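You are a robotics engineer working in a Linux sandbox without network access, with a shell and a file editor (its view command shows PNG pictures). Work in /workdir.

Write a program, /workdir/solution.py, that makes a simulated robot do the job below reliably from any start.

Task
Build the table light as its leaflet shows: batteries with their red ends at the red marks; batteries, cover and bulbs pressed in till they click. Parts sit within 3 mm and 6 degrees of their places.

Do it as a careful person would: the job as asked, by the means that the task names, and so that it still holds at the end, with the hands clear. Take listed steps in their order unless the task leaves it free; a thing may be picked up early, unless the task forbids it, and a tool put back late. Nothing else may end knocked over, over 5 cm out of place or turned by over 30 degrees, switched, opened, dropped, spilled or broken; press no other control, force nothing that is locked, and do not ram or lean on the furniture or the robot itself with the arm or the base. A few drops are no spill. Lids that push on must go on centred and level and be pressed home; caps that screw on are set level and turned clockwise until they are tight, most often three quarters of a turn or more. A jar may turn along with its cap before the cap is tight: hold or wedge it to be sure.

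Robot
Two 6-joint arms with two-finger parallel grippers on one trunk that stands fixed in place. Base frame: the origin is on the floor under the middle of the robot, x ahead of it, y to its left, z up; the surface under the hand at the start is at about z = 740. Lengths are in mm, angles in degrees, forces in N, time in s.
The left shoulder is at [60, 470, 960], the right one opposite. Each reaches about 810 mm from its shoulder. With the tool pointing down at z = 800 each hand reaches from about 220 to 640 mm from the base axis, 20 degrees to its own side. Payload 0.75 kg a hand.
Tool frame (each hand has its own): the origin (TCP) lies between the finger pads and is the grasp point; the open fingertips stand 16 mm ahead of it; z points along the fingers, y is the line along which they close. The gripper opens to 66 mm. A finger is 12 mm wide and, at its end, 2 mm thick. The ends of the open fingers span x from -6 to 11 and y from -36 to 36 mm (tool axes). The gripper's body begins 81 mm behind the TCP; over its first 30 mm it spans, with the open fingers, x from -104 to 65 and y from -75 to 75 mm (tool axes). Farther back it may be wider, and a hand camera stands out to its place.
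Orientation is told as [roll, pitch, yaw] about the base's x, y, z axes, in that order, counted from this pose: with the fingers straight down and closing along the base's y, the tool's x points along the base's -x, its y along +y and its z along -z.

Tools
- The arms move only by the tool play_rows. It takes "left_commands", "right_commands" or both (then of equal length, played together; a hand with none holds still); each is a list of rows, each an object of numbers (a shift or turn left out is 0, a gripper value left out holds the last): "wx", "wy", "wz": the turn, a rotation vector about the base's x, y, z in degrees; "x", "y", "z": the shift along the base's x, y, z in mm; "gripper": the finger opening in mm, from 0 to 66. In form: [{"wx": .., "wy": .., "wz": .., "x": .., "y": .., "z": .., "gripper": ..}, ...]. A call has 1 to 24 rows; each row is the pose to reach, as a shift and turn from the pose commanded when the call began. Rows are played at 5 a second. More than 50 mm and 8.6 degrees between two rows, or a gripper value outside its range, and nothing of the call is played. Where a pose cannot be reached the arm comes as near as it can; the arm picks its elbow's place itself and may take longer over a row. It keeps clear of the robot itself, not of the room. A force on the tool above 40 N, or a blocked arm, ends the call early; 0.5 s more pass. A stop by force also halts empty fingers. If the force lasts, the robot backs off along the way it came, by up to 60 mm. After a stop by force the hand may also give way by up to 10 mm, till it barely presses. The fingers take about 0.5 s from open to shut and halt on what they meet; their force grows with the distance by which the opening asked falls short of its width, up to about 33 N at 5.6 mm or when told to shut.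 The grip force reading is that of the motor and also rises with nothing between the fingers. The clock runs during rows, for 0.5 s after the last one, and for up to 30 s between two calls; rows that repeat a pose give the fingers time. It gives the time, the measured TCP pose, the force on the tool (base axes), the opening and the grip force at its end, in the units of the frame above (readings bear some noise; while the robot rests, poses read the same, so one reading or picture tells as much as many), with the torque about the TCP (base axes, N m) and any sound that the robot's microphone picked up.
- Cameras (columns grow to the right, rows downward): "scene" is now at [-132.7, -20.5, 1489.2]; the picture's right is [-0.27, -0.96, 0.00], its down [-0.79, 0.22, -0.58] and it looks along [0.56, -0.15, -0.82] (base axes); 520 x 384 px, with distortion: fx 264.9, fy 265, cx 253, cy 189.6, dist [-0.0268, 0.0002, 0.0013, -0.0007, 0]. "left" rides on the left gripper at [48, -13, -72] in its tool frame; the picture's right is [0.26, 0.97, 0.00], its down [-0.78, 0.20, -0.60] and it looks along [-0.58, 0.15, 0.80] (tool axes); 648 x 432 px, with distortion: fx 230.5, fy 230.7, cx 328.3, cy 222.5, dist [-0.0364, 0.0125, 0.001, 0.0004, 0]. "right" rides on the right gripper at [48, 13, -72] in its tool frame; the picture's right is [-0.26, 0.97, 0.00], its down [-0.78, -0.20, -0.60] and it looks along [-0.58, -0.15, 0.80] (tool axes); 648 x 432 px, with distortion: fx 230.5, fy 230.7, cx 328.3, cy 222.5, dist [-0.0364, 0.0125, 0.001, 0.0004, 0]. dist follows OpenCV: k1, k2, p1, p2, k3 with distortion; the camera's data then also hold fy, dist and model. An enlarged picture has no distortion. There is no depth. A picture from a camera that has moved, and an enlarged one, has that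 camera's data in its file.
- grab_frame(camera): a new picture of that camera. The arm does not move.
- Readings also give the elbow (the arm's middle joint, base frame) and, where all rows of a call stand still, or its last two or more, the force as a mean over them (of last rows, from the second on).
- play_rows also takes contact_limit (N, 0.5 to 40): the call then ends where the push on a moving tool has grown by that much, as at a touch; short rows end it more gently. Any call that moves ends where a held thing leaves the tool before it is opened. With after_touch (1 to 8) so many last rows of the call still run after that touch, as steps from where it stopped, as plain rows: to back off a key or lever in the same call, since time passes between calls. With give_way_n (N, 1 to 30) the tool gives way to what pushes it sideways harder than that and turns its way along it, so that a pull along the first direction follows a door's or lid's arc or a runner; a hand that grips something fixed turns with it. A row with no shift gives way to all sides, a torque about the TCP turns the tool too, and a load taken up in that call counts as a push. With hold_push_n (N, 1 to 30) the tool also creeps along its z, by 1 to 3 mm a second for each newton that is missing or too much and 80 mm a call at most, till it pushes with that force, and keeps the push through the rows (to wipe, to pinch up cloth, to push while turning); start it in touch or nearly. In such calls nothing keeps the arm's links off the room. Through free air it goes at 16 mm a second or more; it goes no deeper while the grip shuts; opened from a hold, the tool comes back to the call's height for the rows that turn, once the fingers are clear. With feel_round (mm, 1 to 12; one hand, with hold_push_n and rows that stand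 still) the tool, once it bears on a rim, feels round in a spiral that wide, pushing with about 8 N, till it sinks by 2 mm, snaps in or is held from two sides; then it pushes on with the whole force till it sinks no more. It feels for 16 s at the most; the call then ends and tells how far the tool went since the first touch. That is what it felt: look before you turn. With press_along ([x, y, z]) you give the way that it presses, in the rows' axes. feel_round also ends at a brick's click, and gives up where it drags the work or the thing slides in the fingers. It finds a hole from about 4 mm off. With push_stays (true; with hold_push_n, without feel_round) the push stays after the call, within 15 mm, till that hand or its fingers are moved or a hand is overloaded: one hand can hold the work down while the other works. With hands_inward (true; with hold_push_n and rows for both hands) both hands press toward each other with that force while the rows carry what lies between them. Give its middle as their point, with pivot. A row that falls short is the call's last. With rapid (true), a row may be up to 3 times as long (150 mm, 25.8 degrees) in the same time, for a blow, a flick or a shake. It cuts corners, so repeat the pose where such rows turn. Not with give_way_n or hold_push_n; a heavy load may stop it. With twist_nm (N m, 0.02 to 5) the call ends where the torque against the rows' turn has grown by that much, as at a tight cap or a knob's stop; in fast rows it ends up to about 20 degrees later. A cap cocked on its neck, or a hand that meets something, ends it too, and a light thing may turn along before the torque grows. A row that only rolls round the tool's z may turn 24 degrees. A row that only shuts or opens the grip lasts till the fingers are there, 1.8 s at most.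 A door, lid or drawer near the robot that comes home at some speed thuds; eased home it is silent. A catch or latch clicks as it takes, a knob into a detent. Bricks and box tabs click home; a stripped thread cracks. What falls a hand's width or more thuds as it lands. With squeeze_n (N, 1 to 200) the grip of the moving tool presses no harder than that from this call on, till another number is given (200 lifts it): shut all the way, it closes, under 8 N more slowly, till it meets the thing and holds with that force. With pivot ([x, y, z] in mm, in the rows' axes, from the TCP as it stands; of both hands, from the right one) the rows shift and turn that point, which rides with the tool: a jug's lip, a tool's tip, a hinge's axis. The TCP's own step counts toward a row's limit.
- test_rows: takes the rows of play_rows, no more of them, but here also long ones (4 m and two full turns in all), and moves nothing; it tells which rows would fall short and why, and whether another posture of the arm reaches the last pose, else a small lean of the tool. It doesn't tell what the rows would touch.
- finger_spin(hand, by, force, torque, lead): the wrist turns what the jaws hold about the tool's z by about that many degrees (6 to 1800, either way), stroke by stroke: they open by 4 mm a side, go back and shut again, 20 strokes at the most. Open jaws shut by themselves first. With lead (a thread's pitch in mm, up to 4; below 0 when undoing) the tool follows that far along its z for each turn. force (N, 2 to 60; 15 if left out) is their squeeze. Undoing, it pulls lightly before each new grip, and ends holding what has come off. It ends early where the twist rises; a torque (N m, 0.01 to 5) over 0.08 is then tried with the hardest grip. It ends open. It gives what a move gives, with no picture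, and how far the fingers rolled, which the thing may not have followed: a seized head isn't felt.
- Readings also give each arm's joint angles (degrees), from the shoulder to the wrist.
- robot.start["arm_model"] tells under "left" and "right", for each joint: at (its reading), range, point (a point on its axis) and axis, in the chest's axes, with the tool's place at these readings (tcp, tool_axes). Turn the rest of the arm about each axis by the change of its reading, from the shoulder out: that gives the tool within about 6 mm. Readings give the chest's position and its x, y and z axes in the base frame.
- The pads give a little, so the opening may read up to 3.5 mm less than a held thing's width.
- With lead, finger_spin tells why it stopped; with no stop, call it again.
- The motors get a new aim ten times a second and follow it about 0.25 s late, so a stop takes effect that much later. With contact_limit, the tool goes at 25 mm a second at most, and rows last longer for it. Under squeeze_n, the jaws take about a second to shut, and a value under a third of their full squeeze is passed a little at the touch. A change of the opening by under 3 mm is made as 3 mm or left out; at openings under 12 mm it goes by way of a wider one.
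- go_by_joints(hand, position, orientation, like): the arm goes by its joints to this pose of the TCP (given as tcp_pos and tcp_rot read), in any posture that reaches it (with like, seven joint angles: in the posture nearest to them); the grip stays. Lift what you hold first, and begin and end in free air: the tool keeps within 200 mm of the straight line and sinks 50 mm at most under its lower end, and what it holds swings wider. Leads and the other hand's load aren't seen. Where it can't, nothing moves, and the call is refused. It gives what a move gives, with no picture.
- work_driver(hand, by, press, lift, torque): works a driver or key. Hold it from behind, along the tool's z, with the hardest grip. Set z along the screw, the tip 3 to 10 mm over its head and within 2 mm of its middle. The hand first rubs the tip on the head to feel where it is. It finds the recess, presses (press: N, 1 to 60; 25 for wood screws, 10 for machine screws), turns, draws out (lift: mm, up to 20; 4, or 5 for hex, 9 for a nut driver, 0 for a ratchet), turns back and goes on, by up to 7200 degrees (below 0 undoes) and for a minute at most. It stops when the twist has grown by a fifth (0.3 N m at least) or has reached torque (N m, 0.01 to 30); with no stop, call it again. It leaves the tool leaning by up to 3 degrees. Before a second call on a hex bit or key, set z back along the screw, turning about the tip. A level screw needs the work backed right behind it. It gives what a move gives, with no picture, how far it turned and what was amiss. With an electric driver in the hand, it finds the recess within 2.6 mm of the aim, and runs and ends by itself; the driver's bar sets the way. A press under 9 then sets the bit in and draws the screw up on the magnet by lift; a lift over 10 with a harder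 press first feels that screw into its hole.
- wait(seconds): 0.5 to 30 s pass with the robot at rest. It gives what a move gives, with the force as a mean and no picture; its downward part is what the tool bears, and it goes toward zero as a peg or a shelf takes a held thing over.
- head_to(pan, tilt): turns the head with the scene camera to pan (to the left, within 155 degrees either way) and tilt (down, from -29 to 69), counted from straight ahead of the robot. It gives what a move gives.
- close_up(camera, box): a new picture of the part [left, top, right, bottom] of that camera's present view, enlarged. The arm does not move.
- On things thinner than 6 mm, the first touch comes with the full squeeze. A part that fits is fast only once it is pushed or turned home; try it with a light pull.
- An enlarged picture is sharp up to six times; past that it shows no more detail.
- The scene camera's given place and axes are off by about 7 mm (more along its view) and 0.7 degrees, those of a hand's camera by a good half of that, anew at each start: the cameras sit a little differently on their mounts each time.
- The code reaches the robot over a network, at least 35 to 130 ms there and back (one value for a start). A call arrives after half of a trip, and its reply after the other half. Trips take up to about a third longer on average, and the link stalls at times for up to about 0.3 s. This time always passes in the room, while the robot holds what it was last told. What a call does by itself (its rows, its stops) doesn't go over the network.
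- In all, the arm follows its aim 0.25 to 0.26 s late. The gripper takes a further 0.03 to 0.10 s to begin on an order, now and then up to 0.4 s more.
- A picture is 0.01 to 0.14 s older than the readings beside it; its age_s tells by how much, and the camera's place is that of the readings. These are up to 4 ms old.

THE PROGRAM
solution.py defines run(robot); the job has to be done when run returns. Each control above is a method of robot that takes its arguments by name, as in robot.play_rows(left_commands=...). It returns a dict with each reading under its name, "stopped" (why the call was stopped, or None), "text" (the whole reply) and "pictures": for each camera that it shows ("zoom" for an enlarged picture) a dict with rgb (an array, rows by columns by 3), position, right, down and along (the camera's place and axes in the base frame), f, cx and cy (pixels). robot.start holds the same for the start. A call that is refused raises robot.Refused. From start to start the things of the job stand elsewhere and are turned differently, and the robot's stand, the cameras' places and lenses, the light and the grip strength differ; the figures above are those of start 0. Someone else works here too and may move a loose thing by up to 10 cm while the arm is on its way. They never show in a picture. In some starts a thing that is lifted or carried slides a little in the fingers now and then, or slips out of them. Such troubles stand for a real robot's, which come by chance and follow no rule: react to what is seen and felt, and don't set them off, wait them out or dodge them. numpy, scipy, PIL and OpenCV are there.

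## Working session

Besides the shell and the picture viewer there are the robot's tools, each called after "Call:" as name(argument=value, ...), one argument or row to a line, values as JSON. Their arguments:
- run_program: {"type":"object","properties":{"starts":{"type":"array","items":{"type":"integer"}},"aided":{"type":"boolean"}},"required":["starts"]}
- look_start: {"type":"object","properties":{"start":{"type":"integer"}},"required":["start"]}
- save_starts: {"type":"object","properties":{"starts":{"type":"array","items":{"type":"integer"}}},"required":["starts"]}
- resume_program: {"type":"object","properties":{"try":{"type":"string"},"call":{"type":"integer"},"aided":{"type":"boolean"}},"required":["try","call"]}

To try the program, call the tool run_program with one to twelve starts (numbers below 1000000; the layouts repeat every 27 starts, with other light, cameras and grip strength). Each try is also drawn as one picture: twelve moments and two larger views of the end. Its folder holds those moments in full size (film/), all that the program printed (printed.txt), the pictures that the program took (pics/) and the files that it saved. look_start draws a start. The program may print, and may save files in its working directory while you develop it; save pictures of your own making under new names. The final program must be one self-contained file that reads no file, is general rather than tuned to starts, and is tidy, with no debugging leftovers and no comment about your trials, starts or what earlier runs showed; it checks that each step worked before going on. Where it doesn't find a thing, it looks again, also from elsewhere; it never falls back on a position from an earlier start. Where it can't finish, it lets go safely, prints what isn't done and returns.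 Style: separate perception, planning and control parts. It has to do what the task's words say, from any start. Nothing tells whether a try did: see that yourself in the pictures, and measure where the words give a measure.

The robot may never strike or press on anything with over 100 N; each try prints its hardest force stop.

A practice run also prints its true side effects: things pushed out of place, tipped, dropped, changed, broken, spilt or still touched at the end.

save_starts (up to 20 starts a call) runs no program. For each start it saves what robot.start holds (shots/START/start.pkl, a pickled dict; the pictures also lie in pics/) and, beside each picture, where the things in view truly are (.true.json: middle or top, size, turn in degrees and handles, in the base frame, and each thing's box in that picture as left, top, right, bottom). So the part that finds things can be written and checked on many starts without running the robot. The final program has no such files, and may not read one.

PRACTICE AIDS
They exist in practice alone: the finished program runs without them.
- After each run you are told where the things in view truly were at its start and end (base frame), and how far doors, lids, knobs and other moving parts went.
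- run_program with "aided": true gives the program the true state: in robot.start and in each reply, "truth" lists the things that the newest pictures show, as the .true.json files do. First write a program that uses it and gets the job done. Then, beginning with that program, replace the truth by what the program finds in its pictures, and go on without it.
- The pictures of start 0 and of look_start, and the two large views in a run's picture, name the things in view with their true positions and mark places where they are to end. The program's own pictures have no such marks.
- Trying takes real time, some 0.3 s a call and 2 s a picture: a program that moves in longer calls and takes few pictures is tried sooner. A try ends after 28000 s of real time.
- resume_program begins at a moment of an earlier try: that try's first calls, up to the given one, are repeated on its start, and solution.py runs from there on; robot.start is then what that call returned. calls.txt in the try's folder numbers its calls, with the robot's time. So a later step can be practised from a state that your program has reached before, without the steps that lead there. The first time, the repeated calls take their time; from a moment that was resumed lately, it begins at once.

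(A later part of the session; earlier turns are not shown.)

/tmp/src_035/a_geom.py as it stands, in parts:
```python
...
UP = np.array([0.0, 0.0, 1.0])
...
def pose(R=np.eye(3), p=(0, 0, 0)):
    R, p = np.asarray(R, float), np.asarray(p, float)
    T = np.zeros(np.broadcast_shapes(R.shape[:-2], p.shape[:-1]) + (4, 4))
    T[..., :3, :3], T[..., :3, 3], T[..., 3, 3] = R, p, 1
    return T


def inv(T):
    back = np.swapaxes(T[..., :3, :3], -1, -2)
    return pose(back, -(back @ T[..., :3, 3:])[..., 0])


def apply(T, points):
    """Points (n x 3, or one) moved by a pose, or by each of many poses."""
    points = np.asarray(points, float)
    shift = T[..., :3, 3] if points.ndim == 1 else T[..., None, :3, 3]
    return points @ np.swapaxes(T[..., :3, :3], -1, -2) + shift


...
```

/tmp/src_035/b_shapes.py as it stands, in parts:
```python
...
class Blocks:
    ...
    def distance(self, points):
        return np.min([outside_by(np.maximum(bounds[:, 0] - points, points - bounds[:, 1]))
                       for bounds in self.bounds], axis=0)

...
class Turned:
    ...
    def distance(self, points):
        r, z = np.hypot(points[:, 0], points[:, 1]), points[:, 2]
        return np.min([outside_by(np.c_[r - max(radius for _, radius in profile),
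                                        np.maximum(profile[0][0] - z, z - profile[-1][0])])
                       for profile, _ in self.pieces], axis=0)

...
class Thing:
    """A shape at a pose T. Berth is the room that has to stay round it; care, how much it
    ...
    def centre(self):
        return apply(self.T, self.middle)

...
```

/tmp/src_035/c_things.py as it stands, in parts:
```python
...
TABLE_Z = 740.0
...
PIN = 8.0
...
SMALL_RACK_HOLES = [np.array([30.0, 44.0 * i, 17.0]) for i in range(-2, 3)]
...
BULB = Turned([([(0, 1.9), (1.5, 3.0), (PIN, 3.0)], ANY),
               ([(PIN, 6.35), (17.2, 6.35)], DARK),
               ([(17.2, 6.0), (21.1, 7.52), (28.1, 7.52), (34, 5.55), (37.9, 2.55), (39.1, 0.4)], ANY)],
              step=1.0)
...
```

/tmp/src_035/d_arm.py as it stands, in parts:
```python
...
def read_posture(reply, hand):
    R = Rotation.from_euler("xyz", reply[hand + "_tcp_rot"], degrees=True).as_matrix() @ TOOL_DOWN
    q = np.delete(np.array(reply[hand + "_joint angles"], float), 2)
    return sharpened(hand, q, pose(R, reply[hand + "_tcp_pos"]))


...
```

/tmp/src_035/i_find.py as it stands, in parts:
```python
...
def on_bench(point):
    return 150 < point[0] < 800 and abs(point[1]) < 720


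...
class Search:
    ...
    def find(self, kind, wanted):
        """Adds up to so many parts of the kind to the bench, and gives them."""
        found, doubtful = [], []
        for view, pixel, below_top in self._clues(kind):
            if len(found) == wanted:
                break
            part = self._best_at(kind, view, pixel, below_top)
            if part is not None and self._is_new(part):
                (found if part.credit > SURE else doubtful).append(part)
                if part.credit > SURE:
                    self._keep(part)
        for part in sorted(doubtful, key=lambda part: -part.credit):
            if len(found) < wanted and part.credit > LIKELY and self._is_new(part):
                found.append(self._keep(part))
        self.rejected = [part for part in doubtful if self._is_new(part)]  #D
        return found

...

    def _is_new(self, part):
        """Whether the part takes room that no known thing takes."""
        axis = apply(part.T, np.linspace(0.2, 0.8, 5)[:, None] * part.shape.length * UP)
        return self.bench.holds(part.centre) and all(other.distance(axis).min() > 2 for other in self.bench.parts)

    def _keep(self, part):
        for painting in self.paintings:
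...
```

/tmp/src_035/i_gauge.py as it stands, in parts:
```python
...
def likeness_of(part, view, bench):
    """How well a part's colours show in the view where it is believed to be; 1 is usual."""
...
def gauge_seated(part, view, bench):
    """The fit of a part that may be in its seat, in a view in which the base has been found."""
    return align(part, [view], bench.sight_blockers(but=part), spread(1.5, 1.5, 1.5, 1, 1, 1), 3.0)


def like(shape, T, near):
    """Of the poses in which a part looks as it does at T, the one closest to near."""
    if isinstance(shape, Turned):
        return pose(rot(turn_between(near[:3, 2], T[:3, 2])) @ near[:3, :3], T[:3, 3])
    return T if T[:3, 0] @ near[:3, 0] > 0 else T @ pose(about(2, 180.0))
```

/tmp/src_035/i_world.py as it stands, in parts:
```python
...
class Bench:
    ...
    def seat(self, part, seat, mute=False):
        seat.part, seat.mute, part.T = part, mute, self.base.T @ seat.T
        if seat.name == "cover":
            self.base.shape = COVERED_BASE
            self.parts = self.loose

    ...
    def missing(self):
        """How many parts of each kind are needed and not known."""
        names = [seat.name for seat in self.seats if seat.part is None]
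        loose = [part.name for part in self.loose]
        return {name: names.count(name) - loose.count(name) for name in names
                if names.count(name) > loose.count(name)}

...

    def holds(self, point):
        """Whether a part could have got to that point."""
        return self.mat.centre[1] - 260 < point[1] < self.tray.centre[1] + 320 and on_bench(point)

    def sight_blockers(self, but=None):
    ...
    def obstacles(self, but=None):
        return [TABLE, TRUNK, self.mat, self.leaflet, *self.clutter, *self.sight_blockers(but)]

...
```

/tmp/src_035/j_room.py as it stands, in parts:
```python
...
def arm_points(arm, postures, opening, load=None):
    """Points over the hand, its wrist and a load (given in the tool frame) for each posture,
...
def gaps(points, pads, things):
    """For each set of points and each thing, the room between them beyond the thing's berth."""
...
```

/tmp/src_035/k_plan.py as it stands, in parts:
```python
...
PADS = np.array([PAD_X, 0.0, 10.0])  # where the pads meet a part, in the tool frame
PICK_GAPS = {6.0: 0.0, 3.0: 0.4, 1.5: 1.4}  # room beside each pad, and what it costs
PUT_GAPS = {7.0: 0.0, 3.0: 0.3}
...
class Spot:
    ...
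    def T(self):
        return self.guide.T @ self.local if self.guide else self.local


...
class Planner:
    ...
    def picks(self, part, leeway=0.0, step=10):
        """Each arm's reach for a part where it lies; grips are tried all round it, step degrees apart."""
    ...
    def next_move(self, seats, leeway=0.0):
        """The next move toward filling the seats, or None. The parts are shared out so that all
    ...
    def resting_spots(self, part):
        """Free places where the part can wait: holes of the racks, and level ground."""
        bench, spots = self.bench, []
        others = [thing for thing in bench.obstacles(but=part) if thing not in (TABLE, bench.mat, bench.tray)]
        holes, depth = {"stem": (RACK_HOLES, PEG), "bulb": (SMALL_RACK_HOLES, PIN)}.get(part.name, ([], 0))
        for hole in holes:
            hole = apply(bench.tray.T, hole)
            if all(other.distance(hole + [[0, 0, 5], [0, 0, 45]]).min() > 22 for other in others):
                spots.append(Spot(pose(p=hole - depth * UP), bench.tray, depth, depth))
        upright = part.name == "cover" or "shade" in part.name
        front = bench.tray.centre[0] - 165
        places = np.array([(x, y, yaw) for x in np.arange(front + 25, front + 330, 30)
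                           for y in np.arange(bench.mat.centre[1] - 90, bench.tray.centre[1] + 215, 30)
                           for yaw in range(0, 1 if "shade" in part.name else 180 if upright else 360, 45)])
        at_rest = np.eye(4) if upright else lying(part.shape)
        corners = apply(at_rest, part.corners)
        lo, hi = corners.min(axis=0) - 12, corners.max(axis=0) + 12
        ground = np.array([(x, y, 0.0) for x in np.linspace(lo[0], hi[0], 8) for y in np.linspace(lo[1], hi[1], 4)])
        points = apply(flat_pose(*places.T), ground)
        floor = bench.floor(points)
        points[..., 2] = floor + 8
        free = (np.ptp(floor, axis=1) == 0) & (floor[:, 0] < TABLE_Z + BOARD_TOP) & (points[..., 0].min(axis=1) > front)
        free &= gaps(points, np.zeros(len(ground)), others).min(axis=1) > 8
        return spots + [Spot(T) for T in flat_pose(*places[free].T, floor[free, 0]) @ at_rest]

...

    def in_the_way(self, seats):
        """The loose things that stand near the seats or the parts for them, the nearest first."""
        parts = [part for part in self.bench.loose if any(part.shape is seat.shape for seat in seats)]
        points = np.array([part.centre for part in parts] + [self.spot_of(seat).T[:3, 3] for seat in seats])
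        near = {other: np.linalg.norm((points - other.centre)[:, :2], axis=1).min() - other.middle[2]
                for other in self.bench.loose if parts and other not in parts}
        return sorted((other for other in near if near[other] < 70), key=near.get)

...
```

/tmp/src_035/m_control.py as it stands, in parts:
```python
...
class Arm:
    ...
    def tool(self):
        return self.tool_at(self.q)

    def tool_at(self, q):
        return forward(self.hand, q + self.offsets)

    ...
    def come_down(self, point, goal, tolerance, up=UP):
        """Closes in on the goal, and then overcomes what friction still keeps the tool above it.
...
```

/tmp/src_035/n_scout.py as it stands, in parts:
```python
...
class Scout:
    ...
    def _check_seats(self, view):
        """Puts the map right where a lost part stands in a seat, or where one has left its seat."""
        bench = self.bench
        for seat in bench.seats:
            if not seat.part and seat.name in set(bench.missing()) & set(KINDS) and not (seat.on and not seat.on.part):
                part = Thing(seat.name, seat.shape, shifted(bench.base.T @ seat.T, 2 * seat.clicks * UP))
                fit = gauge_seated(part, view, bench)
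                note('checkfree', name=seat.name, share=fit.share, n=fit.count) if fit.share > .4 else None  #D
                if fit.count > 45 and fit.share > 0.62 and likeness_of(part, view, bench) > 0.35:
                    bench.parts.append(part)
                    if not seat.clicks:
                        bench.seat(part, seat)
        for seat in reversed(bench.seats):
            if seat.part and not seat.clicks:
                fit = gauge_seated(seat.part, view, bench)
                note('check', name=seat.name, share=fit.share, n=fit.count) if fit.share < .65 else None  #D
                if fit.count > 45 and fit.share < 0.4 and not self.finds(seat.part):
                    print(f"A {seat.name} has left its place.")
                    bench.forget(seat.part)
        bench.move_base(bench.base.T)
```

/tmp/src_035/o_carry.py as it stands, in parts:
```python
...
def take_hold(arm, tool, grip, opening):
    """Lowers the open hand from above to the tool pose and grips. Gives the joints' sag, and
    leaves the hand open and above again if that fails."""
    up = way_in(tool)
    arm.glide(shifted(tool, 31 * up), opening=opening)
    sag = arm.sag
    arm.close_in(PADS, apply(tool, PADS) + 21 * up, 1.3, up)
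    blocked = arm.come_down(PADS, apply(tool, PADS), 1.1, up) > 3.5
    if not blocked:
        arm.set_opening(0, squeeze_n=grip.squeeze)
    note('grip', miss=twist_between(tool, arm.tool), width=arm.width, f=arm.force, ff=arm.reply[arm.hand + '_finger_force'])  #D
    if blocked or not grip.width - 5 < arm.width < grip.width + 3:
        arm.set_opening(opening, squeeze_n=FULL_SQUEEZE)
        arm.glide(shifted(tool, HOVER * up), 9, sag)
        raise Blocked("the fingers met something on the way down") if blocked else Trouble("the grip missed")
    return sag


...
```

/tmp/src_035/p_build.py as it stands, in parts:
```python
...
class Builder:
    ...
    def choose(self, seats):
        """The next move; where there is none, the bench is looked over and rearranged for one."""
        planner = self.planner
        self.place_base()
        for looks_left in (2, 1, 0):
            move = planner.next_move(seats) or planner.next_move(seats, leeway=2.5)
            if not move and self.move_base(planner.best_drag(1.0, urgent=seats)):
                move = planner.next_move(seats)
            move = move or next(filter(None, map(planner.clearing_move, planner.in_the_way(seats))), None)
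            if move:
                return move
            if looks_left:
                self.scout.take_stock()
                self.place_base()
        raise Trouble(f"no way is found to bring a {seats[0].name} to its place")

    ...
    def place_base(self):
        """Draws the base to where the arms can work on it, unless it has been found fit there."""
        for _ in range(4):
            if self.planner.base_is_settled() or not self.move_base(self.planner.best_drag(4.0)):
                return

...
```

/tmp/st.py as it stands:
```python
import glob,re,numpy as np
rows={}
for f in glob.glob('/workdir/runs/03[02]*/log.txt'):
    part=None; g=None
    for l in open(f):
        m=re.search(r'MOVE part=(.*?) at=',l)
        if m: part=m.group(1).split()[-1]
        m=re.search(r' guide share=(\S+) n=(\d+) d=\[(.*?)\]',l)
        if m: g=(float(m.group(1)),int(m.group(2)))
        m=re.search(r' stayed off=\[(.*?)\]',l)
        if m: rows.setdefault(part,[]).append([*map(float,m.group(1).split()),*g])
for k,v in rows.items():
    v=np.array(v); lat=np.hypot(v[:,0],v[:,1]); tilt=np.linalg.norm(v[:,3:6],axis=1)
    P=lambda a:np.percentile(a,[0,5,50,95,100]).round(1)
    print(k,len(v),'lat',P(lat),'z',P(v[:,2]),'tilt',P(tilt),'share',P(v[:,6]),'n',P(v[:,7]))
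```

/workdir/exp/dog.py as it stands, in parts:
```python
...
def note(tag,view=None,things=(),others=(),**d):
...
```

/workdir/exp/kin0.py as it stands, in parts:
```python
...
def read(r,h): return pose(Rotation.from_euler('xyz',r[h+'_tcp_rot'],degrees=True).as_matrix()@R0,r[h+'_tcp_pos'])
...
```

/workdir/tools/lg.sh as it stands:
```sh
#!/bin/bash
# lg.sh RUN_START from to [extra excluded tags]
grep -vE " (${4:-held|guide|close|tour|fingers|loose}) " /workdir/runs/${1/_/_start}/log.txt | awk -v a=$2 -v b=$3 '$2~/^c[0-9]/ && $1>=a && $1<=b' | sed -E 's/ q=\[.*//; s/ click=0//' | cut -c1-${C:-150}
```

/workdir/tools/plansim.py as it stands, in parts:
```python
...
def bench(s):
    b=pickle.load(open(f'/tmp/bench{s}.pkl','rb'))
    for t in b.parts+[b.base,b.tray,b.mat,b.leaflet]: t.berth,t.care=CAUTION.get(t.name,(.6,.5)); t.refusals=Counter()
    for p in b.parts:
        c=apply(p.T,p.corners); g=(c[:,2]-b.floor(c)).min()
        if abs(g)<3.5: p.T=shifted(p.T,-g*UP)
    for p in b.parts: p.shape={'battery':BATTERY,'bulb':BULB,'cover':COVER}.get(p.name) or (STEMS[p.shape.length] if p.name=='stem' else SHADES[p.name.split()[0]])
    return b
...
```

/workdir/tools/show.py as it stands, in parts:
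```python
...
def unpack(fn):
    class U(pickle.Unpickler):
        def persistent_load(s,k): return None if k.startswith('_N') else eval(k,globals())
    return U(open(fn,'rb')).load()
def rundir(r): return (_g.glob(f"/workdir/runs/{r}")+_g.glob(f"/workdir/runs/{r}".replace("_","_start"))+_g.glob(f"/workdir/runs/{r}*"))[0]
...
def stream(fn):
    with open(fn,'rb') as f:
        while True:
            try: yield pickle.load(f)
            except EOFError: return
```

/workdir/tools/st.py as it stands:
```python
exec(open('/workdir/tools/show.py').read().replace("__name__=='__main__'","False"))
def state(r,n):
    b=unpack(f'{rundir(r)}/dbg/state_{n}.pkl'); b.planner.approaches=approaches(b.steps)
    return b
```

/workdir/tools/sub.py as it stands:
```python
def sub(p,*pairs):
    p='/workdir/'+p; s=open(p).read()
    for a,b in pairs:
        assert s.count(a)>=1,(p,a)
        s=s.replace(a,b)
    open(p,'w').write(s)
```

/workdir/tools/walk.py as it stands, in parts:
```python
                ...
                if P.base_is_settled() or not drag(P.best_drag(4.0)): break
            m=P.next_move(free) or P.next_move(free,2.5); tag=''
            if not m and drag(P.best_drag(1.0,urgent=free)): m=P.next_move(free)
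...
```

```bash
cd /workdir && cat > /tmp/t.py <<'EOF'
exec(open('/workdir/tools/st.py').read())
b=state('035_75',103); bench=b.bench; arm=b.crew.arms[1]
for c,k,a,rep in stream(rundir('035_75')+'/dbg/calls.pkl'):
    if 118<=c<=122:
        q=read_posture(rep,'right'); pts,pads=arm_points(arm,q[None],rep['right_width']); d=bench.tray.distance(pts[0])-pads
        print(c,d.min().round(1),pts[0][d.argmin()].round(1),apply(inv(arm.tool_at(q)),pts[0][d.argmin()]).round())
print([ (n,d) for n,t,d in stream(rundir('035_75')+'/dbg/data.pkl') if t=='~easing' and 104<n<112])
P=b.planner; part=[p for p in bench.loose if p.name=='battery'][0]
for r in P.picks(part): print(r.costs.round(1), r.openings)
print()
for r in sorted(_g.glob('/workdir/runs/03[345]*')):
    s=int(r.split('start')[1]); n=min(int(f.split('_')[-1][:-4]) for f in _g.glob(r+'/dbg/state_*.pkl'))
    if s%27 in (seen:=globals().setdefault('SEEN',set())): continue
    seen.add(s%27); B=unpack(f'{r}/dbg/state_{n}.pkl').bench
    o=[]
    for p in B.loose:
        if p.name in('bulb','battery'):
            x,y,_=apply(inv(B.tray.T),p.centre); e=max(abs(x)-170,abs(y)-125)
            if x<-120: o.append(f'{p.name[:3]}({x:.0f},{y:.0f},e{e:.0f})')
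    print(s%27,B.tray.centre[0].round(),' '.join(o))
EOF
python3 /tmp/t.py
```

```text
118 10.2 [346.4 133.2 756.6] [-2. 15. 16.]
119 2.2 [341.  137.4 749.7] [ 5. 13. 16.]
120 0.5 [341.5 138.2 747.8] [ 5. 13. 16.]
121 -0.1 [341.8 138.9 747.9] [ 5. 13. 16.]
122 0.0 [336.4 140.6 748. ] [ 8.  9. 16.]
[(109, {'room': np.float64(2.507713626364681), 'best': np.float64(3.3570134722302782)})]
[inf inf inf inf inf inf inf 3.2 inf inf 3.  2.5 inf inf inf 1.3 inf inf inf inf inf inf 2.9 2.5 inf inf 0.3 0.3] [ 0.   0.   0.   0.   0.   0.   0.  17.   0.   0.  17.  17.   0.   0.   0.  26.   0.   0.   0.   0.   0.   0.  17.  17.   0.   0.  62.2 62.2]
[inf inf inf inf inf inf inf inf inf inf inf inf inf inf inf 1.9 2.  inf inf inf inf inf 3.4 3.2 inf inf inf 0.6] [ 0.   0.   0.   0.   0.   0.   0.   0.   0.   0.   0.   0.   0.   0.   0.  26.  20.   0.   0.   0.   0.   0.  17.  17.   0.   0.   0.  62.2]

6 407.0 bul(-163,-133,e8) bat(-183,65,e13)
10 408.0 bul(-208,-42,e38)
11 454.0 bul(-151,-187,e62) bul(-153,117,e-8)
12 459.0 bul(-156,83,e-14)
19 507.0 
25 425.0 bul(-163,58,e-7) bul(-169,-67,e-1)
1 402.0 bul(-159,-145,e20)
9 402.0 
15 466.0 bat(-177,13,e7)
20 453.0 bul(-191,120,e21)
23 508.0 
4 425.0 
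21 506.0 bul(-157,96,e-13) bul(-168,-71,e-2) bat(-174,-136,e11) bul(-130,-139,e14)
22 558.0 bul(-184,18,e14) bul(-135,173,e48) bul(-162,-136,e11)
24 510.0 bul(-151,-65,e-19) bul(-164,9,e-6)
26 461.0 
0 453.0 bul(-178,-3,e8)
2 462.0 bul(-184,-67,e14) bul(-203,-17,e33) bul(-155,12,e-15)
14 422.0 bul(-196,-101,e26) bul(-217,-5,e47)
16 404.0 
18 508.0 
13 461.0 bul(-169,96,e-1) bat(-174,-139,e14)
17 405.0 bul(-162,-101,e-8)
```

```bash
cd /workdir && cat > /tmp/e5.py <<'EOF'
exec(open('/workdir/tools/sub.py').read())
sub('src/k_plan.py',
('''        """Free places where the part can wait: holes of the racks, and level ground."""''',
 '''        """Free places where the part can wait: holes of the racks, and level ground on or between the mats."""'''),
('bench.tray.centre[1] + 215, 30)','bench.tray.centre[1] + 125, 30)'),
('''        free &= gaps(points, np.zeros(len(ground)), others).min(axis=1) > 8
''','''        free &= np.all(gaps(points, np.zeros(len(ground)), others) > [8 + 28 * (other in bench.clutter) for other in others], axis=1)
'''),
('''    def in_the_way(self, seats):''','''    def securing_move(self):
        """An easy move for a bulb that a nudge could roll off the tray's front edge and the table, or None."""
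        tray = self.bench.tray
        perched = [part for part in self.bench.loose if part.name == "bulb" and part.centre[2] > TABLE_Z + 11
                   and apply(inv(tray.T), part.centre)[0] < tray.corners[:, 0].min() + 8]
        return next((move for move in map(self.clearing_move, perched) if move and move.cost < 3.5), None)

    def in_the_way(self, seats):'''))
sub('src/p_build.py',
('''        self.place_base()
        for looks_left in (2, 1, 0):
            move = planner.next_move(seats) or planner.next_move(seats, leeway=2.5)
''','''        self.place_base()
        for looks_left in (2, 1, 0):
            move = seats[0].name != "bulb" and planner.securing_move()
            move = move or planner.next_move(seats) or planner.next_move(seats, leeway=2.5)
'''))
sub('src/i_gauge.py',
('''def like(shape, T, near):''','''def stands_there(part, view, bench):
    """Whether a view in which the base and the mats have been found shows the part at its pose."""
    fit = gauge_seated(part, view, bench)
    note('checkfree', name=part.name, share=fit.share, n=fit.count) if fit.share > .4 else None  #D
    return fit.count > 45 and fit.share > 0.62 and likeness_of(part, view, bench) > 0.3


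def like(shape, T, near):'''))
sub('src/n_scout.py',
('''                fit = gauge_seated(part, view, bench)
                note('checkfree', name=seat.name, share=fit.share, n=fit.count) if fit.share > .4 else None  #D
                if fit.count > 45 and fit.share > 0.62 and likeness_of(part, view, bench) > 0.35:
                    bench.parts.append(part)
                    if not seat.clicks:
                        bench.seat(part, seat)
''','''                if stands_there(part, view, bench):
                    bench.parts.append(part)
                    if not seat.clicks:
                        bench.seat(part, seat)
        for hole in SMALL_RACK_HOLES:
            part = Thing("bulb", BULB, pose(p=apply(bench.tray.T, hole) - PIN * UP))
            if "bulb" in bench.missing() and bench.has_room_for(part) and stands_there(part, view, bench):
                bench.parts.append(part)
'''),
('''"""Puts the map right where a lost part stands in a seat, or where one has left its seat."""''',
 '''"""Puts the map right where a lost part stands in a seat or a rack, or where one has left its seat."""'''))
sub('src/i_find.py',
('''    def _is_new(self, part):
        """Whether the part takes room that no known thing takes."""
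        axis = apply(part.T, np.linspace(0.2, 0.8, 5)[:, None] * part.shape.length * UP)
        return self.bench.holds(part.centre) and all(other.distance(axis).min() > 2 for other in self.bench.parts)

''',''))
s=open('src/i_find.py').read().replace('self._is_new(part)','self.bench.has_room_for(part)'); open('src/i_find.py','w').write(s)
sub('src/i_world.py',
('''    def holds(self, point):
        """Whether a part could have got to that point."""
        return self.mat.centre[1] - 260 < point[1] < self.tray.centre[1] + 320 and on_bench(point)
''','''    def has_room_for(self, part):
        """Whether a round part could have got to its place, and no known part is there."""
        axis = apply(part.T, np.linspace(0.2, 0.8, 5)[:, None] * part.shape.length * UP)
        return (self.mat.centre[1] - 260 < part.centre[1] < self.tray.centre[1] + 320 and on_bench(part.centre)
                and all(other.distance(axis).min() > 2 for other in self.parts))
'''))
sub('tools/walk.py',("m=P.next_move(free) or P.next_move(free,2.5); tag=''","m=free[0].name!='bulb' and P.securing_move(); tag='SECURE' if m else ''; m=m or P.next_move(free) or P.next_move(free,2.5)"))
EOF
python3 /tmp/e5.py; grep -n "\.holds(\|_is_new" src/*.py tools/*.py | head -3; MAXBAD=12 tools/build.sh 4800; for r in 035_75 035_76 034_94 035_79 035_78 035_81 035_99 035_73 035_91 035_104; do echo $r; done | OMP_NUM_THREADS=1 timeout 560 xargs -P2 -n1 python3 tools/walk.py 2>&1 | cut -c1-220
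```

```text
035_76: [494. -81.  87.] c20 drag r [450. -68. 102.] c14 >batL7.5 bulR4.6 >bulL5.4 >bulL8.7 T24 87s
035_75: [513. -27.  23.] c18 drag r [426. -16.  98.] c9 SECUREbulL1.5 bulL5.0 >bulL5.0 >bulL6.6 T19 94s
034_94: [518.  44. 145.] c22 drag l [ 450.  -32. -170.] c10 SECUREbulL3.2 T22 74s
035_79: [ 408. -115.  -21.] c16 drag l [378. -98. -21.] c11 SECUREbulL1.9 SECUREbulL0.7 >bulL5.3 >bulL6.3 T15 98s
035_78: [ 604. -106.  -92.] c49 drag r [ 450. -156.   -2.] c20 drag r [450. -96.  -2.] c14 SECUREbulL3.0 >batL6.8 >batL8.0 bulL4.8 >bulL6.5 >bulR6.8 T21 96s
035_81: [ 514. -183.  163.] c32 drag r [ 402. -108.  178.] c15 SECUREbulR2.9 >batL5.4 >batL6.7 >bulL5.9 >bulR5.7 T14 95s
035_99: [532. -54.  12.] c25 drag r [426. -24.  87.] c9 bulL5.1 T23 85s
035_73: [435.  23.  90.] c9 CLEARbulL2.2 >batL5.7 >bluR4.9 T22 86s
035_91: [ 438. -117.   -1.] c15 drag r [354. -62. -16.] c7 >bulL6.7 >bulL5.7 T13 110s
035_104: [470. -54.  -9.] c15 drag l [450. -24.  -9.] c11 >bulL7.0 >bulL6.8 >bulL6.9 T17 83s
```

```bash
cd /workdir
C=170 tools/lg.sh 035_78 0 3000 | grep -B4 "fingers met" | grep -vE "eased|^--" | cut -c1-170; echo; C=170 tools/lg.sh 035_99 0 3000 | grep -B4 "fingers met" | grep -vE "eased|^--"; echo;  C=170 tools/lg.sh 035_81 0 3000 | grep -B4 "fingers met" | grep -vE "eased|^--"; C=170 tools/lg.sh 035_75 229 249
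```

```text
229 c218 308s MOVE part=stem at=[645 156 778] arm=left cost=0.45 to=[404 -115 752] seat=True
233 c220 316s inspect d=[-2.1 -1.7 -0.0 0.2 0.3 -0.0] over=-1.05 grip=[0.0 -35 0.0] w=39.00 open=51.00 cost=0.51
247 c235 333s grip miss=[1.9 -1.0 0.5 0.4 0.7 -0.0] width=0.00 f=[-3.7 4.1 1.9] ff=20.10
248 c237 336s TROUBLE why=the grip missed
249 c237 336s travel goal=[22 33 61 15.0 66 73] room=-64.98 n=1
```

```bash
cd /workdir && for r in 78 99 81; do C=170 tools/lg.sh 035_$r 0 3000 | grep -B4 "fingers met" | grep -vE "eased|^--" | cut -c1-170; echo; done 2>&1 | head -5; for r in 78 99 81; do grep -B7 "TROUBLE why=the fingers" runs/035_start$r/log.txt | grep -E "MOVE|inspect|close|grip|TROUB" | cut -c1-160; done; awk '$1>=229 && $1<=249' runs/035_start75/log.txt | cut -c1-150
```

```text
114 c126 185s MOVE part=battery at=[399 119 774] arm=right cost=1.83 to=[464 -133 779] seat=True
119 c129 192s inspect d=[10.4 1.0 0.8 3.5 0.0 0.5] over=1.05 grip=[0.0 120 0.0] w=14.00 open=26.00 cost=1.77
125 c134 199s close k=3 off=[-0.5 -0.4 -1.3]
132 c140 205s close k=6 off=[0.6 2.1 4.7]
133 c141 206s grip miss=[0.8 2.5 4.4 2.4 -0.9 -0.5] width=25.50 f=[0.3 -0.8 9.8] ff=0.50
134 c143 208s TROUBLE why=the fingers met something on the way down
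137 c154 212s MOVE part=battery at=[411 121 775] arm=right cost=1.55 to=[464 -133 779] seat=True
142 c156 219s inspect d=[-0.3 1.6 -0.5 -1.0 -0.0 0.3] over=1.25 grip=[-0.0 -120 -0.0] w=14.00 open=26.00 cost=1.71
148 c161 225s close k=3 off=[0.3 -0.0 -0.1]
155 c167 231s close k=6 off=[-0.0 1.9 5.0]
156 c167 231s grip miss=[-0.2 1.7 4.9 1.5 -0.8 -0.6] width=25.50 f=[2.0 1.9 9.2] ff=0.20
157 c169 234s TROUBLE why=the fingers met something on the way down
159 c180 238s MOVE part=battery at=[411 123 775] arm=right cost=2.56 to=[464 -133 779] seat=True
164 c182 245s inspect d=[-0.4 -2.2 0.3 0.8 0.0 -0.2] over=1.27 grip=[0.0 120 0.0] w=14.00 open=26.00 cost=2.54
169 c186 250s close k=2 off=[-1.2 -0.4 -0.4]
176 c192 256s close k=6 off=[1.2 2.1 4.9]
177 c194 258s grip miss=[1.2 2.4 4.6 2.1 -1.0 -0.2] width=25.50 f=[0.0 -0.9 8.3] ff=0.30
178 c196 261s TROUBLE why=the fingers met something on the way down
180 c207 265s MOVE part=battery at=[410 121 775] arm=right cost=2.55 to=[464 -133 779] seat=True
185 c209 271s inspect d=[0.9 2.2 -0.3 -0.7 -0.0 0.2] over=1.27 grip=[-0.0 -120 -0.0] w=14.00 open=26.00 cost=2.72
191 c214 277s close k=3 off=[0.4 0.1 -0.4]
198 c220 283s close k=6 off=[1.7 2.7 4.8]
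199 c223 286s grip miss=[2.7 3.8 5.1 1.4 -0.8 0.0] width=25.50 f=[-2.3 -2.7 6.6] ff=0.80
200 c225 289s TROUBLE why=the fingers met something on the way down
102 c102 147s MOVE part=battery at=[675 149 755] arm=left cost=4.07 to=[457 -81 779] seat=True
106 c104 154s inspect d=[0.7 1.3 0.0 -0.0 -0.0 -0.2] over=-0.20 grip=[0.0 -80 0.0] w=14.00 open=17.00 cost=6.07
112 c109 161s close k=3 off=[1.2 -0.4 0.2]
116 c112 164s close k=3 off=[-1.1 -1.6 4.7]
117 c112 164s grip miss=[-1.2 -1.6 4.7 0.1 -0.8 -0.0] width=16.50 f=[-10.5 4.0 5.5] ff=0.00
118 c114 167s TROUBLE why=the fingers met something on the way down
120 c125 171s MOVE part=battery at=[676 149 755] arm=left cost=5.44 to=[457 -82 779] seat=True
124 c127 178s inspect d=[-5.7 1.7 -0.4 2.3 0.4 1.3] over=-0.68 grip=[0.0 -70 0.0] w=14.00 open=20.00 cost=5.88
134 c136 188s close k=7 off=[0.0 1.4 -1.5]
138 c139 191s close k=3 off=[1.8 -2.6 6.7]
139 c139 191s grip miss=[1.7 -2.6 6.6 -0.4 -1.0 0.2] width=19.80 f=[-8.6 4.8 5.5] ff=0.20
140 c141 194s TROUBLE why=the fingers met something on the way down
896 c758 1079s MOVE part=bulb at=[509 27 755] arm=right cost=3.98 to=[465 -152 824] seat=True
900 c760 1088s inspect d=[5.6 3.1 -0.2 1.0 0.3 -0.6] over=0.09 grip=[0.0 -70 0.0] w=15.00 open=27.00 cost=4.19
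909 c767 1098s close k=5 off=[0.6 -1.2 -4.9]
914 c771 1102s close k=4 off=[1.7 0.5 5.0]
915 c771 1102s grip miss=[1.8 0.6 5.0 -0.5 0.2 0.1] width=26.70 f=[-9.5 -9.2 0.6] ff=0.20
916 c773 1105s TROUBLE why=the fingers met something on the way down
229 c218 308s MOVE part=stem at=[645 156 778] arm=left cost=0.45 to=[404 -115 752] seat=True
232 c220 316s loose share=0.87 n=153 like=0.87
233 c220 316s inspect d=[-2.1 -1.7 -0.0 0.2 0.3 -0.0] over=-1.05 grip=[0.0 -35 0.0] w=39.00 open=51.00 cost=0.51
238 c224 321s close k=2 off=[-1.4 -0.1 0.2]
246 c231 328s close k=7 off=[0.1 -0.4 4.0]
247 c235 333s grip miss=[1.9 -1.0 0.5 0.4 0.7 -0.0] width=0.00 f=[-3.7 4.1 1.9] ff=20.10
248 c237 336s TROUBLE why=the grip missed
249 c237 336s travel goal=[22 33 61 15.0 66 73] room=-64.98 n=1
```

```bash
cd /workdir && cat > tools/gapsat.py <<'EOF'
"""gapsat.py RUN STATE C0 C1 HAND: what the hand was nearest to at each call"""
exec(open('/workdir/tools/st.py').read())
r,n,c0,c1,hand=sys.argv[1],*map(int,sys.argv[2:5]),sys.argv[5]
b=state(r,n); bench=b.bench; arm=[a for a in b.crew.arms if a.hand==hand][0]; things=bench.obstacles()
for c,k,a,rep in stream(rundir(r)+'/dbg/calls.pkl'):
    if c0<=c<=c1 and hand+'_tcp_pos' in rep:
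        q=read_posture(rep,hand); w=rep[hand+'_width']; T=arm.tool_at(q)
        pts,pads=arm_points(arm,q[None],w); d=np.array([t.distance(pts[0])-pads for t in things]); o=np.argsort(d.min(1))[:3]
        print(c,T[:3,3].round(1),'w',w,'f',*rep[hand+'_ft_force'],rep.get('heard',''),*[f"{things[i].name[:4]}{things[i].centre[:2].round().astype(int)}:{d[i].min():.1f}@{apply(inv(T),pts[0][d[i].argmin()]).round().astype(int)}" for i in o if d[i].min()<12])
print('y',T[:3,1].round(2),'z',T[:3,2].round(2), q.round())
EOF
python3 tools/gapsat.py 035_78 154 162 167 right; python3 tools/gapsat.py 035_75 218 225 235 left; python3 tools/picks.py 03 2>&1 | tail -25; awk '$1>=200 && $1<=235' runs/035_start78/log.txt | grep -E "MOVE|insp|grip"| cut -c1-150
```

```text
162 [406.7 120.9 796.5] w 25.5 f -1.1 1.0 1.4  batt[411 121]:6.0@[  8 -13  16] tray[510 160]:9.0@[ 8 15 16]
163 [407.7 121.5 792.6] w 25.5 f -7.1 -8.4 3.4  tray[510 160]:5.1@[ 8 15 16] batt[411 121]:5.6@[  8 -13  16]
164 [408.7 122.3 792.6] w 25.7 f 2.7 2.6 6.7  batt[411 121]:5.0@[ 9 13 16] tray[510 160]:5.1@[ 8 15 16]
165 [408.4 122.2 792.8] w 25.5 f -5.4 -7.1 4.3  batt[411 121]:5.1@[ 8 13 16] tray[510 160]:5.2@[ 8 15 16]
166 [408.5 122.3 792.6] w 25.5 f 3.6 4.2 7.2  batt[411 121]:5.0@[ 8 13 16] tray[510 160]:5.1@[ 8 15 16]
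167 [408.5 122.3 792.6] w 25.5 f 2.0 1.9 9.2  batt[411 121]:5.0@[ 8 13 16] tray[510 160]:5.1@[ 8 15 16]
y [-0.98  0.   -0.19] z [ 0.16  0.55 -0.82] [ 56.  62.  46.  19.  41. -46.]
225 [641.8 154.2 809.8] w 51.5 f -8.6 5.1 1.6  stem[645 156]:3.4@[ 8 26 16]
226 [641.6 153.6 803.5] w 51.5 f -7.7 4.8 0.3  stem[645 156]:2.9@[ 5 26 13]
227 [640.9 153.7 803.1] w 51.5 f -0.2 -0.6 -0.9  stem[645 156]:2.9@[ 2 26 11]
228 [640.9 153.3 803.2] w 51.5 f -0.1 -0.3 -0.6  stem[645 156]:2.5@[ 5 26 13]
229 [640.4 153.  803.1] w 51.5 f 1.2 -1.1 -2.1  stem[645 156]:2.2@[ 2 26 11]
230 [641.5 154.5 802.9] w 51.5 f 2.9 -2.6 -1.1  stem[645 156]:3.8@[ 2 26 11]
231 [641.5 154.5 803.1] w 51.5 f 1.4 -0.8 -1.3  stem[645 156]:3.8@[ 5 26 13]
232 [641.9 154.3 803.3] w 51.5 f -1.9 0.8 0.5  stem[645 156]:3.6@[ 5 26 13]
233 [642.5 153.5 804. ] w 51.5 f -2.3 1.0 1.6  stem[645 156]:2.9@[ 5 26 13]
234 [642.6 153.1 800. ] w 51.5 f -6.4 4.0 2.0  stem[645 156]:2.5@[ 3 26  7]
235 [643.2 154.  799.5] w 0.0 f -3.7 4.1 1.9  stem[645 156]:-6.8@[ 8  2 16]
y [ 0.14  0.99 -0.  ] z [ 0.55 -0.08 -0.83] [ 30.  55.  57. -15.  38.  41.]
202 c236 294s MOVE part=battery at=[412 123 775] arm=right cost=3.18 to=[464 -133 779] seat=True
207 c238 300s inspect d=[-1.5 -2.0 0.3 0.8 0.0 -0.6] over=1.05 grip=[0.0 130 0.0] w=14.00 open=26.00 cost=3.22
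225 c255 318s grip miss=[0.1 2.4 2.4 0.8 -0.3 -0.2] width=12.70 f=[-6.4 -7.2 5.6] ff=33.30
```

```bash
cd /workdir && cat tools/picks.py | head -30; python3 tools/picks.py 030 032 033 034 035 | tail -30
```

```text
import glob,re,sys,collections,numpy as np
S=collections.defaultdict(lambda:[0,0])
for f in sorted(sum((glob.glob(f'/workdir/runs/{b}_start*/log.txt') for b in sys.argv[1:]),[])):
    L=open(f).read().split('\n'); run=f.split('/')[-2].replace('_start','_'); place=None; drag=False; last=''
    for i,l in enumerate(L):
        m=re.search(r'MOVE part=(\w+)',l)
        if m: part=m.group(1); part=part if part in('bulb','stem','battery','cover') else 'shade'; ins=None; last=part
        m=re.search(r' inspect .* w=([\d.]+) open=([\d.]+) cost=([\d.]+)',l)
        if m: ins=[float(x) for x in m.groups()]
        if 'dragfrom' in l: drag=True; ins=None
        if ' grip miss' in l and ins:
            bad=any('TROUBLE' in k and ('met some' in k or 'grip missed' in k or 'slipped' in k or 'left the tool' in k) for k in L[i+1:i+6])
            k=(part,ins[0],round((ins[1]-ins[0])/2,1)); S[k][0]+=1; S[k][1]+=bad; ins=None
        m=re.search(r' base share.*place=\[(.*)\]',l)
        if m:
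            p=np.array(m.group(1).split(),float)
            if place is not None and not drag and np.hypot(*(p-place)[:2])>15: print('base jump',run,l.split()[2],last,(p-place).round())
            place=p; drag=False
for k in sorted(S): print(k,S[k])
base jump 030_40 483s stem [28. 35. 16.]
base jump 034_49 943s bulb [-16.  23.  -4.]
('battery', 14.0, 1.5) [2, 1]
('battery', 14.0, 3.0) [18, 4]
('battery', 14.0, 6.0) [120, 7]
('battery', 50.2, 6.0) [11, 0]
('bulb', 13.4, 1.5) [1, 0]
('bulb', 13.4, 3.0) [4, 0]
('bulb', 13.4, 6.0) [4, 0]
('bulb', 15.0, 1.5) [21, 4]
('bulb', 15.0, 3.0) [47, 5]
('bulb', 15.0, 6.0) [258, 7]
('bulb', 39.1, 1.5) [3, 1]
('bulb', 39.1, 3.0) [10, 5]
('bulb', 39.1, 6.0) [42, 7]
('cover', 29.0, 6.0) [57, 0]
('shade', 37.5, 6.0) [243, 1]
('stem', 14.8, 1.5) [1, 1]
('stem', 14.8, 6.0) [7, 0]
('stem', 39.0, 3.0) [2, 0]
('stem', 39.0, 6.0) [308, 2]
```

```bash
cd /workdir && for f in runs/03[02345]*/log.txt; do awk -v f=${f:5:12} '/ inspect .* w=39.10/{o=$0; sub(/.*over=/,"",o); on=1; next} on&&/ grip miss/{g=$0; sub(/.*miss=/,"",g); k=0; on=2; next} on==2{k++; if(/TROUBLE/){w=$0; sub(/.*why=/,"",w); print f,$2,substr(o,1,5),substr(o,length(o)-19),substr(g,1,75),substr(w,1,12) substr(w,50,25); on=0} if(k>4) on=0}' $f; done
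```

```text
030_start23/ c626 0.84  open=45.10 cost=6.53 [-0.9 -0.1 3.8 -0.6 0.2 0.4] width=45.50 f=[3.7 -1.2 10.1] ff=2.00 the fingers 
030_start23/ c656 1.00  open=51.10 cost=7.20 765 c652 926s TROUBLE why=the grip missed bulb: not fo
030_start27/ c699 -0.10 open=51.10 cost=6.43 [3.5 -0.3 4.5 -1.1 -2.3 0.9] width=50.50 f=[4.9 -4.6 9.4] ff=0.10 the fingers 
032_start28/ c954 0.32  open=42.10 cost=7.06 [-0.6 6.0 16.6 0.5 0.1 0.1] width=41.80 f=[-6.4 -10.1 9.8] ff=0.70 the fingers 
032_start28/ c973 0.63  open=51.10 cost=6.15 [-0.5 1.7 17.0 0.1 -0.5 -0.4] width=51.50 f=[-5.7 6.3 23.9] ff=1.10 the fingers 
032_start28/ c992 0.34  open=45.10 cost=6.98 [1.3 5.2 16.5 0.2 0.4 0.1] width=44.90 f=[-5.4 -8.7 9.1] ff=0.80 the fingers 
032_start28/ c1011 0.63  open=51.10 cost=7.16 [-1.0 2.8 17.1 -0.2 -0.6 0.3] width=51.30 f=[-5.0 4.9 18.5] ff=1.70 the fingers 
032_start28/ c1030 0.21  open=45.10 cost=7.82 [0.5 2.1 15.8 1.2 -0.1 0.0] width=44.70 f=[-2.6 -6.4 12.1] ff=0.50 the fingers 
032_start36/ c626 0.31  open=45.10 cost=5.89 [1.1 -0.3 11.1 0.7 -0.3 -0.2] width=45.20 f=[-3.4 5.8 14.9] ff=2.10 the fingers 
032_start36/ c646 0.22  open=51.10 cost=5.64 [1.0 -1.9 10.4 0.2 0.3 0.1] width=51.20 f=[-3.6 5.1 9.3] ff=1.20 the fingers 
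032_start36/ c667 -0.00 open=45.10 cost=6.30 [2.5 1.4 9.9 2.4 -1.1 -0.8] width=45.60 f=[0.5 0.8 7.2] ff=0.20 the fingers 
032_start71/ c596 0.29  open=51.10 cost=5.59 [1.0 -1.4 29.3 -0.9 -1.8 -0.2] width=50.60 f=[1.3 -0.9 2.9] ff=0.00 the fingers 
```

```bash
cd /workdir && python3 - <<'EOF'
exec(open('/workdir/tools/sub.py').read())
sub('src/k_plan.py',('PICK_GAPS = {6.0: 0.0, 3.0: 0.4, 1.5: 1.4}','PICK_GAPS = {6.0: 0.0, 3.0: 0.6, 1.5: 2.2}'))
sub('src/o_carry.py',('''    blocked = arm.come_down(PADS, apply(tool, PADS), 1.1, up) > 3.5
''','''    repeats = sum(np.linalg.norm(miss[:3, 3] - tool[:3, 3]) < 15 for miss in arm.misses)
    slack = 3.5 + min(repeats, 2)  # what holds the fingers up time and again is likely to be the ground
    blocked = arm.come_down(PADS, apply(tool, PADS), 1.1, up) > slack
'''))
EOF
python3 tools/tops.py 035 2>&1 | cut -c1-170 | tail -32; C=170 tools/lg.sh 035_75 731 900 | grep -E "lined|enter|seated|TROUBLE|inspect" | cut -c1-130 | head -32
```

```text
035_73 570 bulb N 14.9 h 1.9 z 0.9 0.1 -0.4 | 8:0.1 0.4 -3.6 | 20:0.5 0.9 -5.0 | 29:0.6 0.8 -5.5
035_73 615 bulb N 15.0 h 2.6 z 0.9 0.1 -0.4 | 8:-0.9 1.0 -3.9 | SNAP | 20:-1.4 1.4 -5.8
035_73 668 bulb N 15.3 h 1.0 z -0.3 -0.8 -0.5 | 8:-0.8 1.2 -3.7 | 20:-0.6 0.7 -5.5 | 29:-0.7 -0.1 -6.4
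035_73 716 bulb N 14.9 h 2.7 z -0.3 -0.8 -0.5 | 8:-1.2 1.4 -6.2 | 20:-1.9 0.9 -8.4 | SNAP | 29:-2.3 0.9 -15.2
035_73 764 bulb N 15.5 h 3.5 z 0.9 0.1 -0.4 | 8:-0.7 2.3 -4.1 | 20:-1.0 0.7 -5.3 | 29:-0.8 1.1 -5.9
035_73 818 bulb N 15.5 h 4.0 z 0.9 -0.1 -0.4 | 8:-0.4 1.1 -4.0 | 20:-0.1 -0.2 -5.2 | SNAP | 29:0.1 0.5 -6.6
035_75 690 bulb N 17.5 h 3.2 z 0.9 -0.0 -0.3 | 8:-0.4 0.9 -2.8 | 20:-0.8 -0.1 -3.2 | 29:-0.9 -0.3 -3.5
035_75 955 bulb N 17.0 h 2.0 z 0.9 -0.0 -0.3 | 8:-0.1 1.0 -1.9 | SNAP | 20:-0.3 1.9 -6.1
035_76 181 batt N 20.2 h 6.2 z 0.2 -0.8 -0.6 | 8:-0.6 1.7 -1.9 | SNAP | 20:-1.7 0.5 -5.5
035_76 609 bulb N 20.4 h 0.7 z 0.8 -0.4 -0.5 | 8:-0.3 0.4 -4.0 | 20:-0.8 -0.6 -5.8 | 29:-0.2 -0.4 -6.8
035_76 707 bulb N 20.3 h 1.8 z 0.8 -0.4 -0.5 | 8:-0.2 1.4 -4.0
035_78 353 cove N 21.8 h 5.2 z 0.0 -0.0 -1.0 | 8:2.6 2.6 0.4 | 20:2.8 2.6 0.3 | 29:2.9 2.6 0.3
035_78 721 bulb N 14.7 h 1.7 z 0.2 -0.9 -0.4 | 8:-0.3 -0.8 -1.7 | 20:1.6 -1.9 -2.7 | 29:3.4 -1.9 -3.0
035_78 789 bulb N 21.5 h 0.9 z 0.0 -0.9 -0.4 | 8:-0.7 -0.3 -3.0 | 20:-0.4 -0.5 -4.4 | 29:-0.7 -0.5 -4.9
035_78 860 bulb N 21.9 h 1.4 z 0.1 -0.9 -0.4 | 8:-0.5 0.7 -2.8 | 20:-0.5 0.5 -3.8 | 29:-0.2 0.4 -4.4
035_78 915 bulb N 6.66 h 1.7 z 0.2 -0.9 -0.4 | 8:-0.3 -0.5 -3.6 | SNAP | 20:0.4 -2.0 -5.9
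035_79 533 bulb N 21.7 h 1.7 z 0.9 -0.2 -0.3 | 8:0.6 -0.2 -3.3 | 20:1.8 -0.5 -4.5 | 29:2.1 -0.4 -4.5
035_79 580 bulb N 22.1 h 1.1 z 0.9 -0.2 -0.3 | 8:0.0 0.6 -3.0 | 20:0.6 0.5 -4.5 | 29:0.7 0.4 -5.3
035_81 135 batt N 3.00 h 5.4 z -0.0 -0.0 -1.0 | 8:0.9 -0.7 -2.4 | SNAP | 20:0.5 -1.0 -6.1
035_81 265 cove N 21.5 h 3.4 z -0.0 -0.0 -1.0 | 8:1.8 2.3 -1.0 | 20:2.0 2.4 -1.0 | 29:2.0 2.4 -1.0
035_83 509 bulb N 21.7 h 1.0 z 0.9 -0.1 -0.3 | 8:0.7 0.5 -2.0 | 20:0.7 0.2 -2.0 | 29:0.7 0.1 -2.0
035_91 113 batt N 21.4 h 2.1 z 0.2 -0.1 -1.0 | 8:0.7 0.5 1.0 | SNAP | 20:-0.0 0.9 -1.4
035_91 557 bulb N 21.7 h 0.8 z -0.2 -0.8 -0.5 | 8:-0.5 0.5 -3.7 | 20:-0.4 -0.1 -4.5 | 29:-0.6 -0.1 -4.8
035_99 665 bulb N 20.6 h 2.4 z 0.9 0.0 -0.4 | 8:0.8 -0.1 -2.3 | 20:1.1 -0.0 -2.6 | 29:1.3 0.1 -2.8
035_99 754 bulb N 20.3 h 0.2 z 0.9 -0.0 -0.3 | 8:0.9 1.0 -1.5 | 20:1.1 0.9 -1.8 | 29:1.3 1.1 -2.0
735 c632 875s inspect d=[0.0 -5.2 0.0 0.0 -0.8 0.0] over=1.10 grip=[0.0 60 0.0] w=15.00 open=21.00 cost=5.49
739 c635 886s inspect d=[-2.7 3.4 -0.0 0.0 -0.4 0.4] over=-0.07 grip=[0.0 60 0.0] w=15.00 open=27.00 cost=2.84
744 c638 895s inspect d=[2.1 -2.6 -0.0 -0.1 0.7 -0.4] over=1.08 grip=[0.0 60 0.0] w=15.00 open=27.00 cost=4.04
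771 c659 924s lined miss=[-0.6 -0.2 8.2 0.1 0.1 -0.3] f=[-1.8 5.8 2.2]
773 c661 926s enter N=3.00 miss=[0.3 0.0 5.8 0.4 -0.1 -0.1] f=[-2.1 6.3 5.3]
774 c662 928s enter N=7.00 miss=[0.3 -0.7 5.8 0.7 -0.1 -0.3] f=[-2.6 3.7 9.4]
775 c663 932s enter N=5.00 miss=[0.6 -0.9 5.9 0.5 -0.1 -0.2] f=[-1.9 4.1 7.9]
779 c665 933s seated off=[0.0 -1.0 6.2 0.8 1.4 -0.0] home=False f=[-2.6 5.6 0.4] slid=0.00 lowest=5.86
793 c675 943s lined miss=[0.3 -0.0 11.0 0.4 0.7 -0.2] f=[-0.4 -2.8 -1.1]
795 c677 946s enter N=3.00 miss=[0.0 -0.5 6.2 -0.1 0.8 0.3] f=[-1.9 5.1 5.3]
796 c678 947s enter N=7.00 miss=[0.1 -0.8 5.9 -0.1 0.7 0.2] f=[-1.0 1.7 10.3]
797 c679 951s enter N=5.00 miss=[0.2 -1.7 6.0 0.1 0.2 0.0] f=[-1.3 4.2 7.7]
801 c681 952s seated off=[-0.0 -1.6 6.3 -0.3 1.0 -0.0] home=False f=[0.3 0.3 1.7] slid=0.00 lowest=5.99
815 c691 962s lined miss=[0.1 0.4 11.1 0.3 0.1 -0.5] f=[-0.2 -1.5 -1.8]
817 c693 965s enter N=3.00 miss=[1.8 -2.3 10.6 -0.6 -0.3 -0.2] f=[-2.3 5.8 6.7]
818 c694 966s enter N=7.00 miss=[1.9 -3.4 10.8 -0.6 -0.4 -0.5] f=[0.0 -1.5 10.3]
819 c695 970s enter N=5.00 miss=[2.6 -2.6 10.8 -0.7 -0.7 -0.4] f=[-1.4 2.7 8.8]
823 c697 971s seated off=[2.5 -2.3 11.4 -0.9 -0.6 -0.0] home=False f=[1.9 -4.1 -0.7] slid=0.00 lowest=10.83
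840 c710 984s lined miss=[-0.8 -0.4 11.3 0.5 1.2 -0.2] f=[0.6 0.6 -1.2]
842 c712 986s enter N=3.00 miss=[-1.3 -1.6 5.3 0.2 1.4 0.0] f=[-2.3 5.3 3.5]
843 c713 988s enter N=7.00 miss=[-0.5 -0.6 4.8 0.6 1.2 0.1] f=[-1.2 5.6 6.7]
850 c718 993s seated off=[1.0 -1.9 5.3 -0.1 1.3 -0.0] home=False f=[-0.8 0.7 0.1] slid=0.00 lowest=4.59
863 c727 1002s lined miss=[0.5 0.4 10.9 -0.5 -0.7 -0.4] f=[-0.4 2.1 3.8]
865 c729 1005s enter N=3.00 miss=[1.9 -1.0 10.8 -0.8 -1.2 -0.6] f=[-0.9 3.5 8.9]
866 c730 1006s enter N=7.00 miss=[2.2 -0.8 10.7 -0.6 -1.3 -0.5] f=[-1.6 3.9 14.6]
867 c731 1010s enter N=5.00 miss=[3.6 -1.3 10.9 -0.9 -1.5 -0.6] f=[-1.5 3.5 11.7]
871 c733 1011s seated off=[3.4 -1.3 11.2 -0.7 -1.0 0.0] home=False f=[-2.8 4.4 1.2] slid=0.00 lowest=10.90
883 c741 1019s lined miss=[-0.0 0.0 10.6 -1.3 0.7 -0.3] f=[-3.8 7.3 0.9]
885 c743 1021s enter N=3.00 miss=[0.2 -1.1 5.7 -1.5 0.6 -0.5] f=[-1.1 0.3 6.2]
886 c744 1023s enter N=7.00 miss=[0.4 -0.4 5.2 -1.3 0.5 -0.4] f=[-2.7 3.2 10.5]
887 c745 1027s enter N=5.00 miss=[1.1 -0.6 5.3 -1.3 0.3 -0.2] f=[-1.3 -0.7 7.2]
891 c747 1028s seated off=[1.6 -0.6 5.8 -1.4 0.6 0.0] home=False f=[0.0 -3.1 2.1] slid=0.00 lowest=5.29
```

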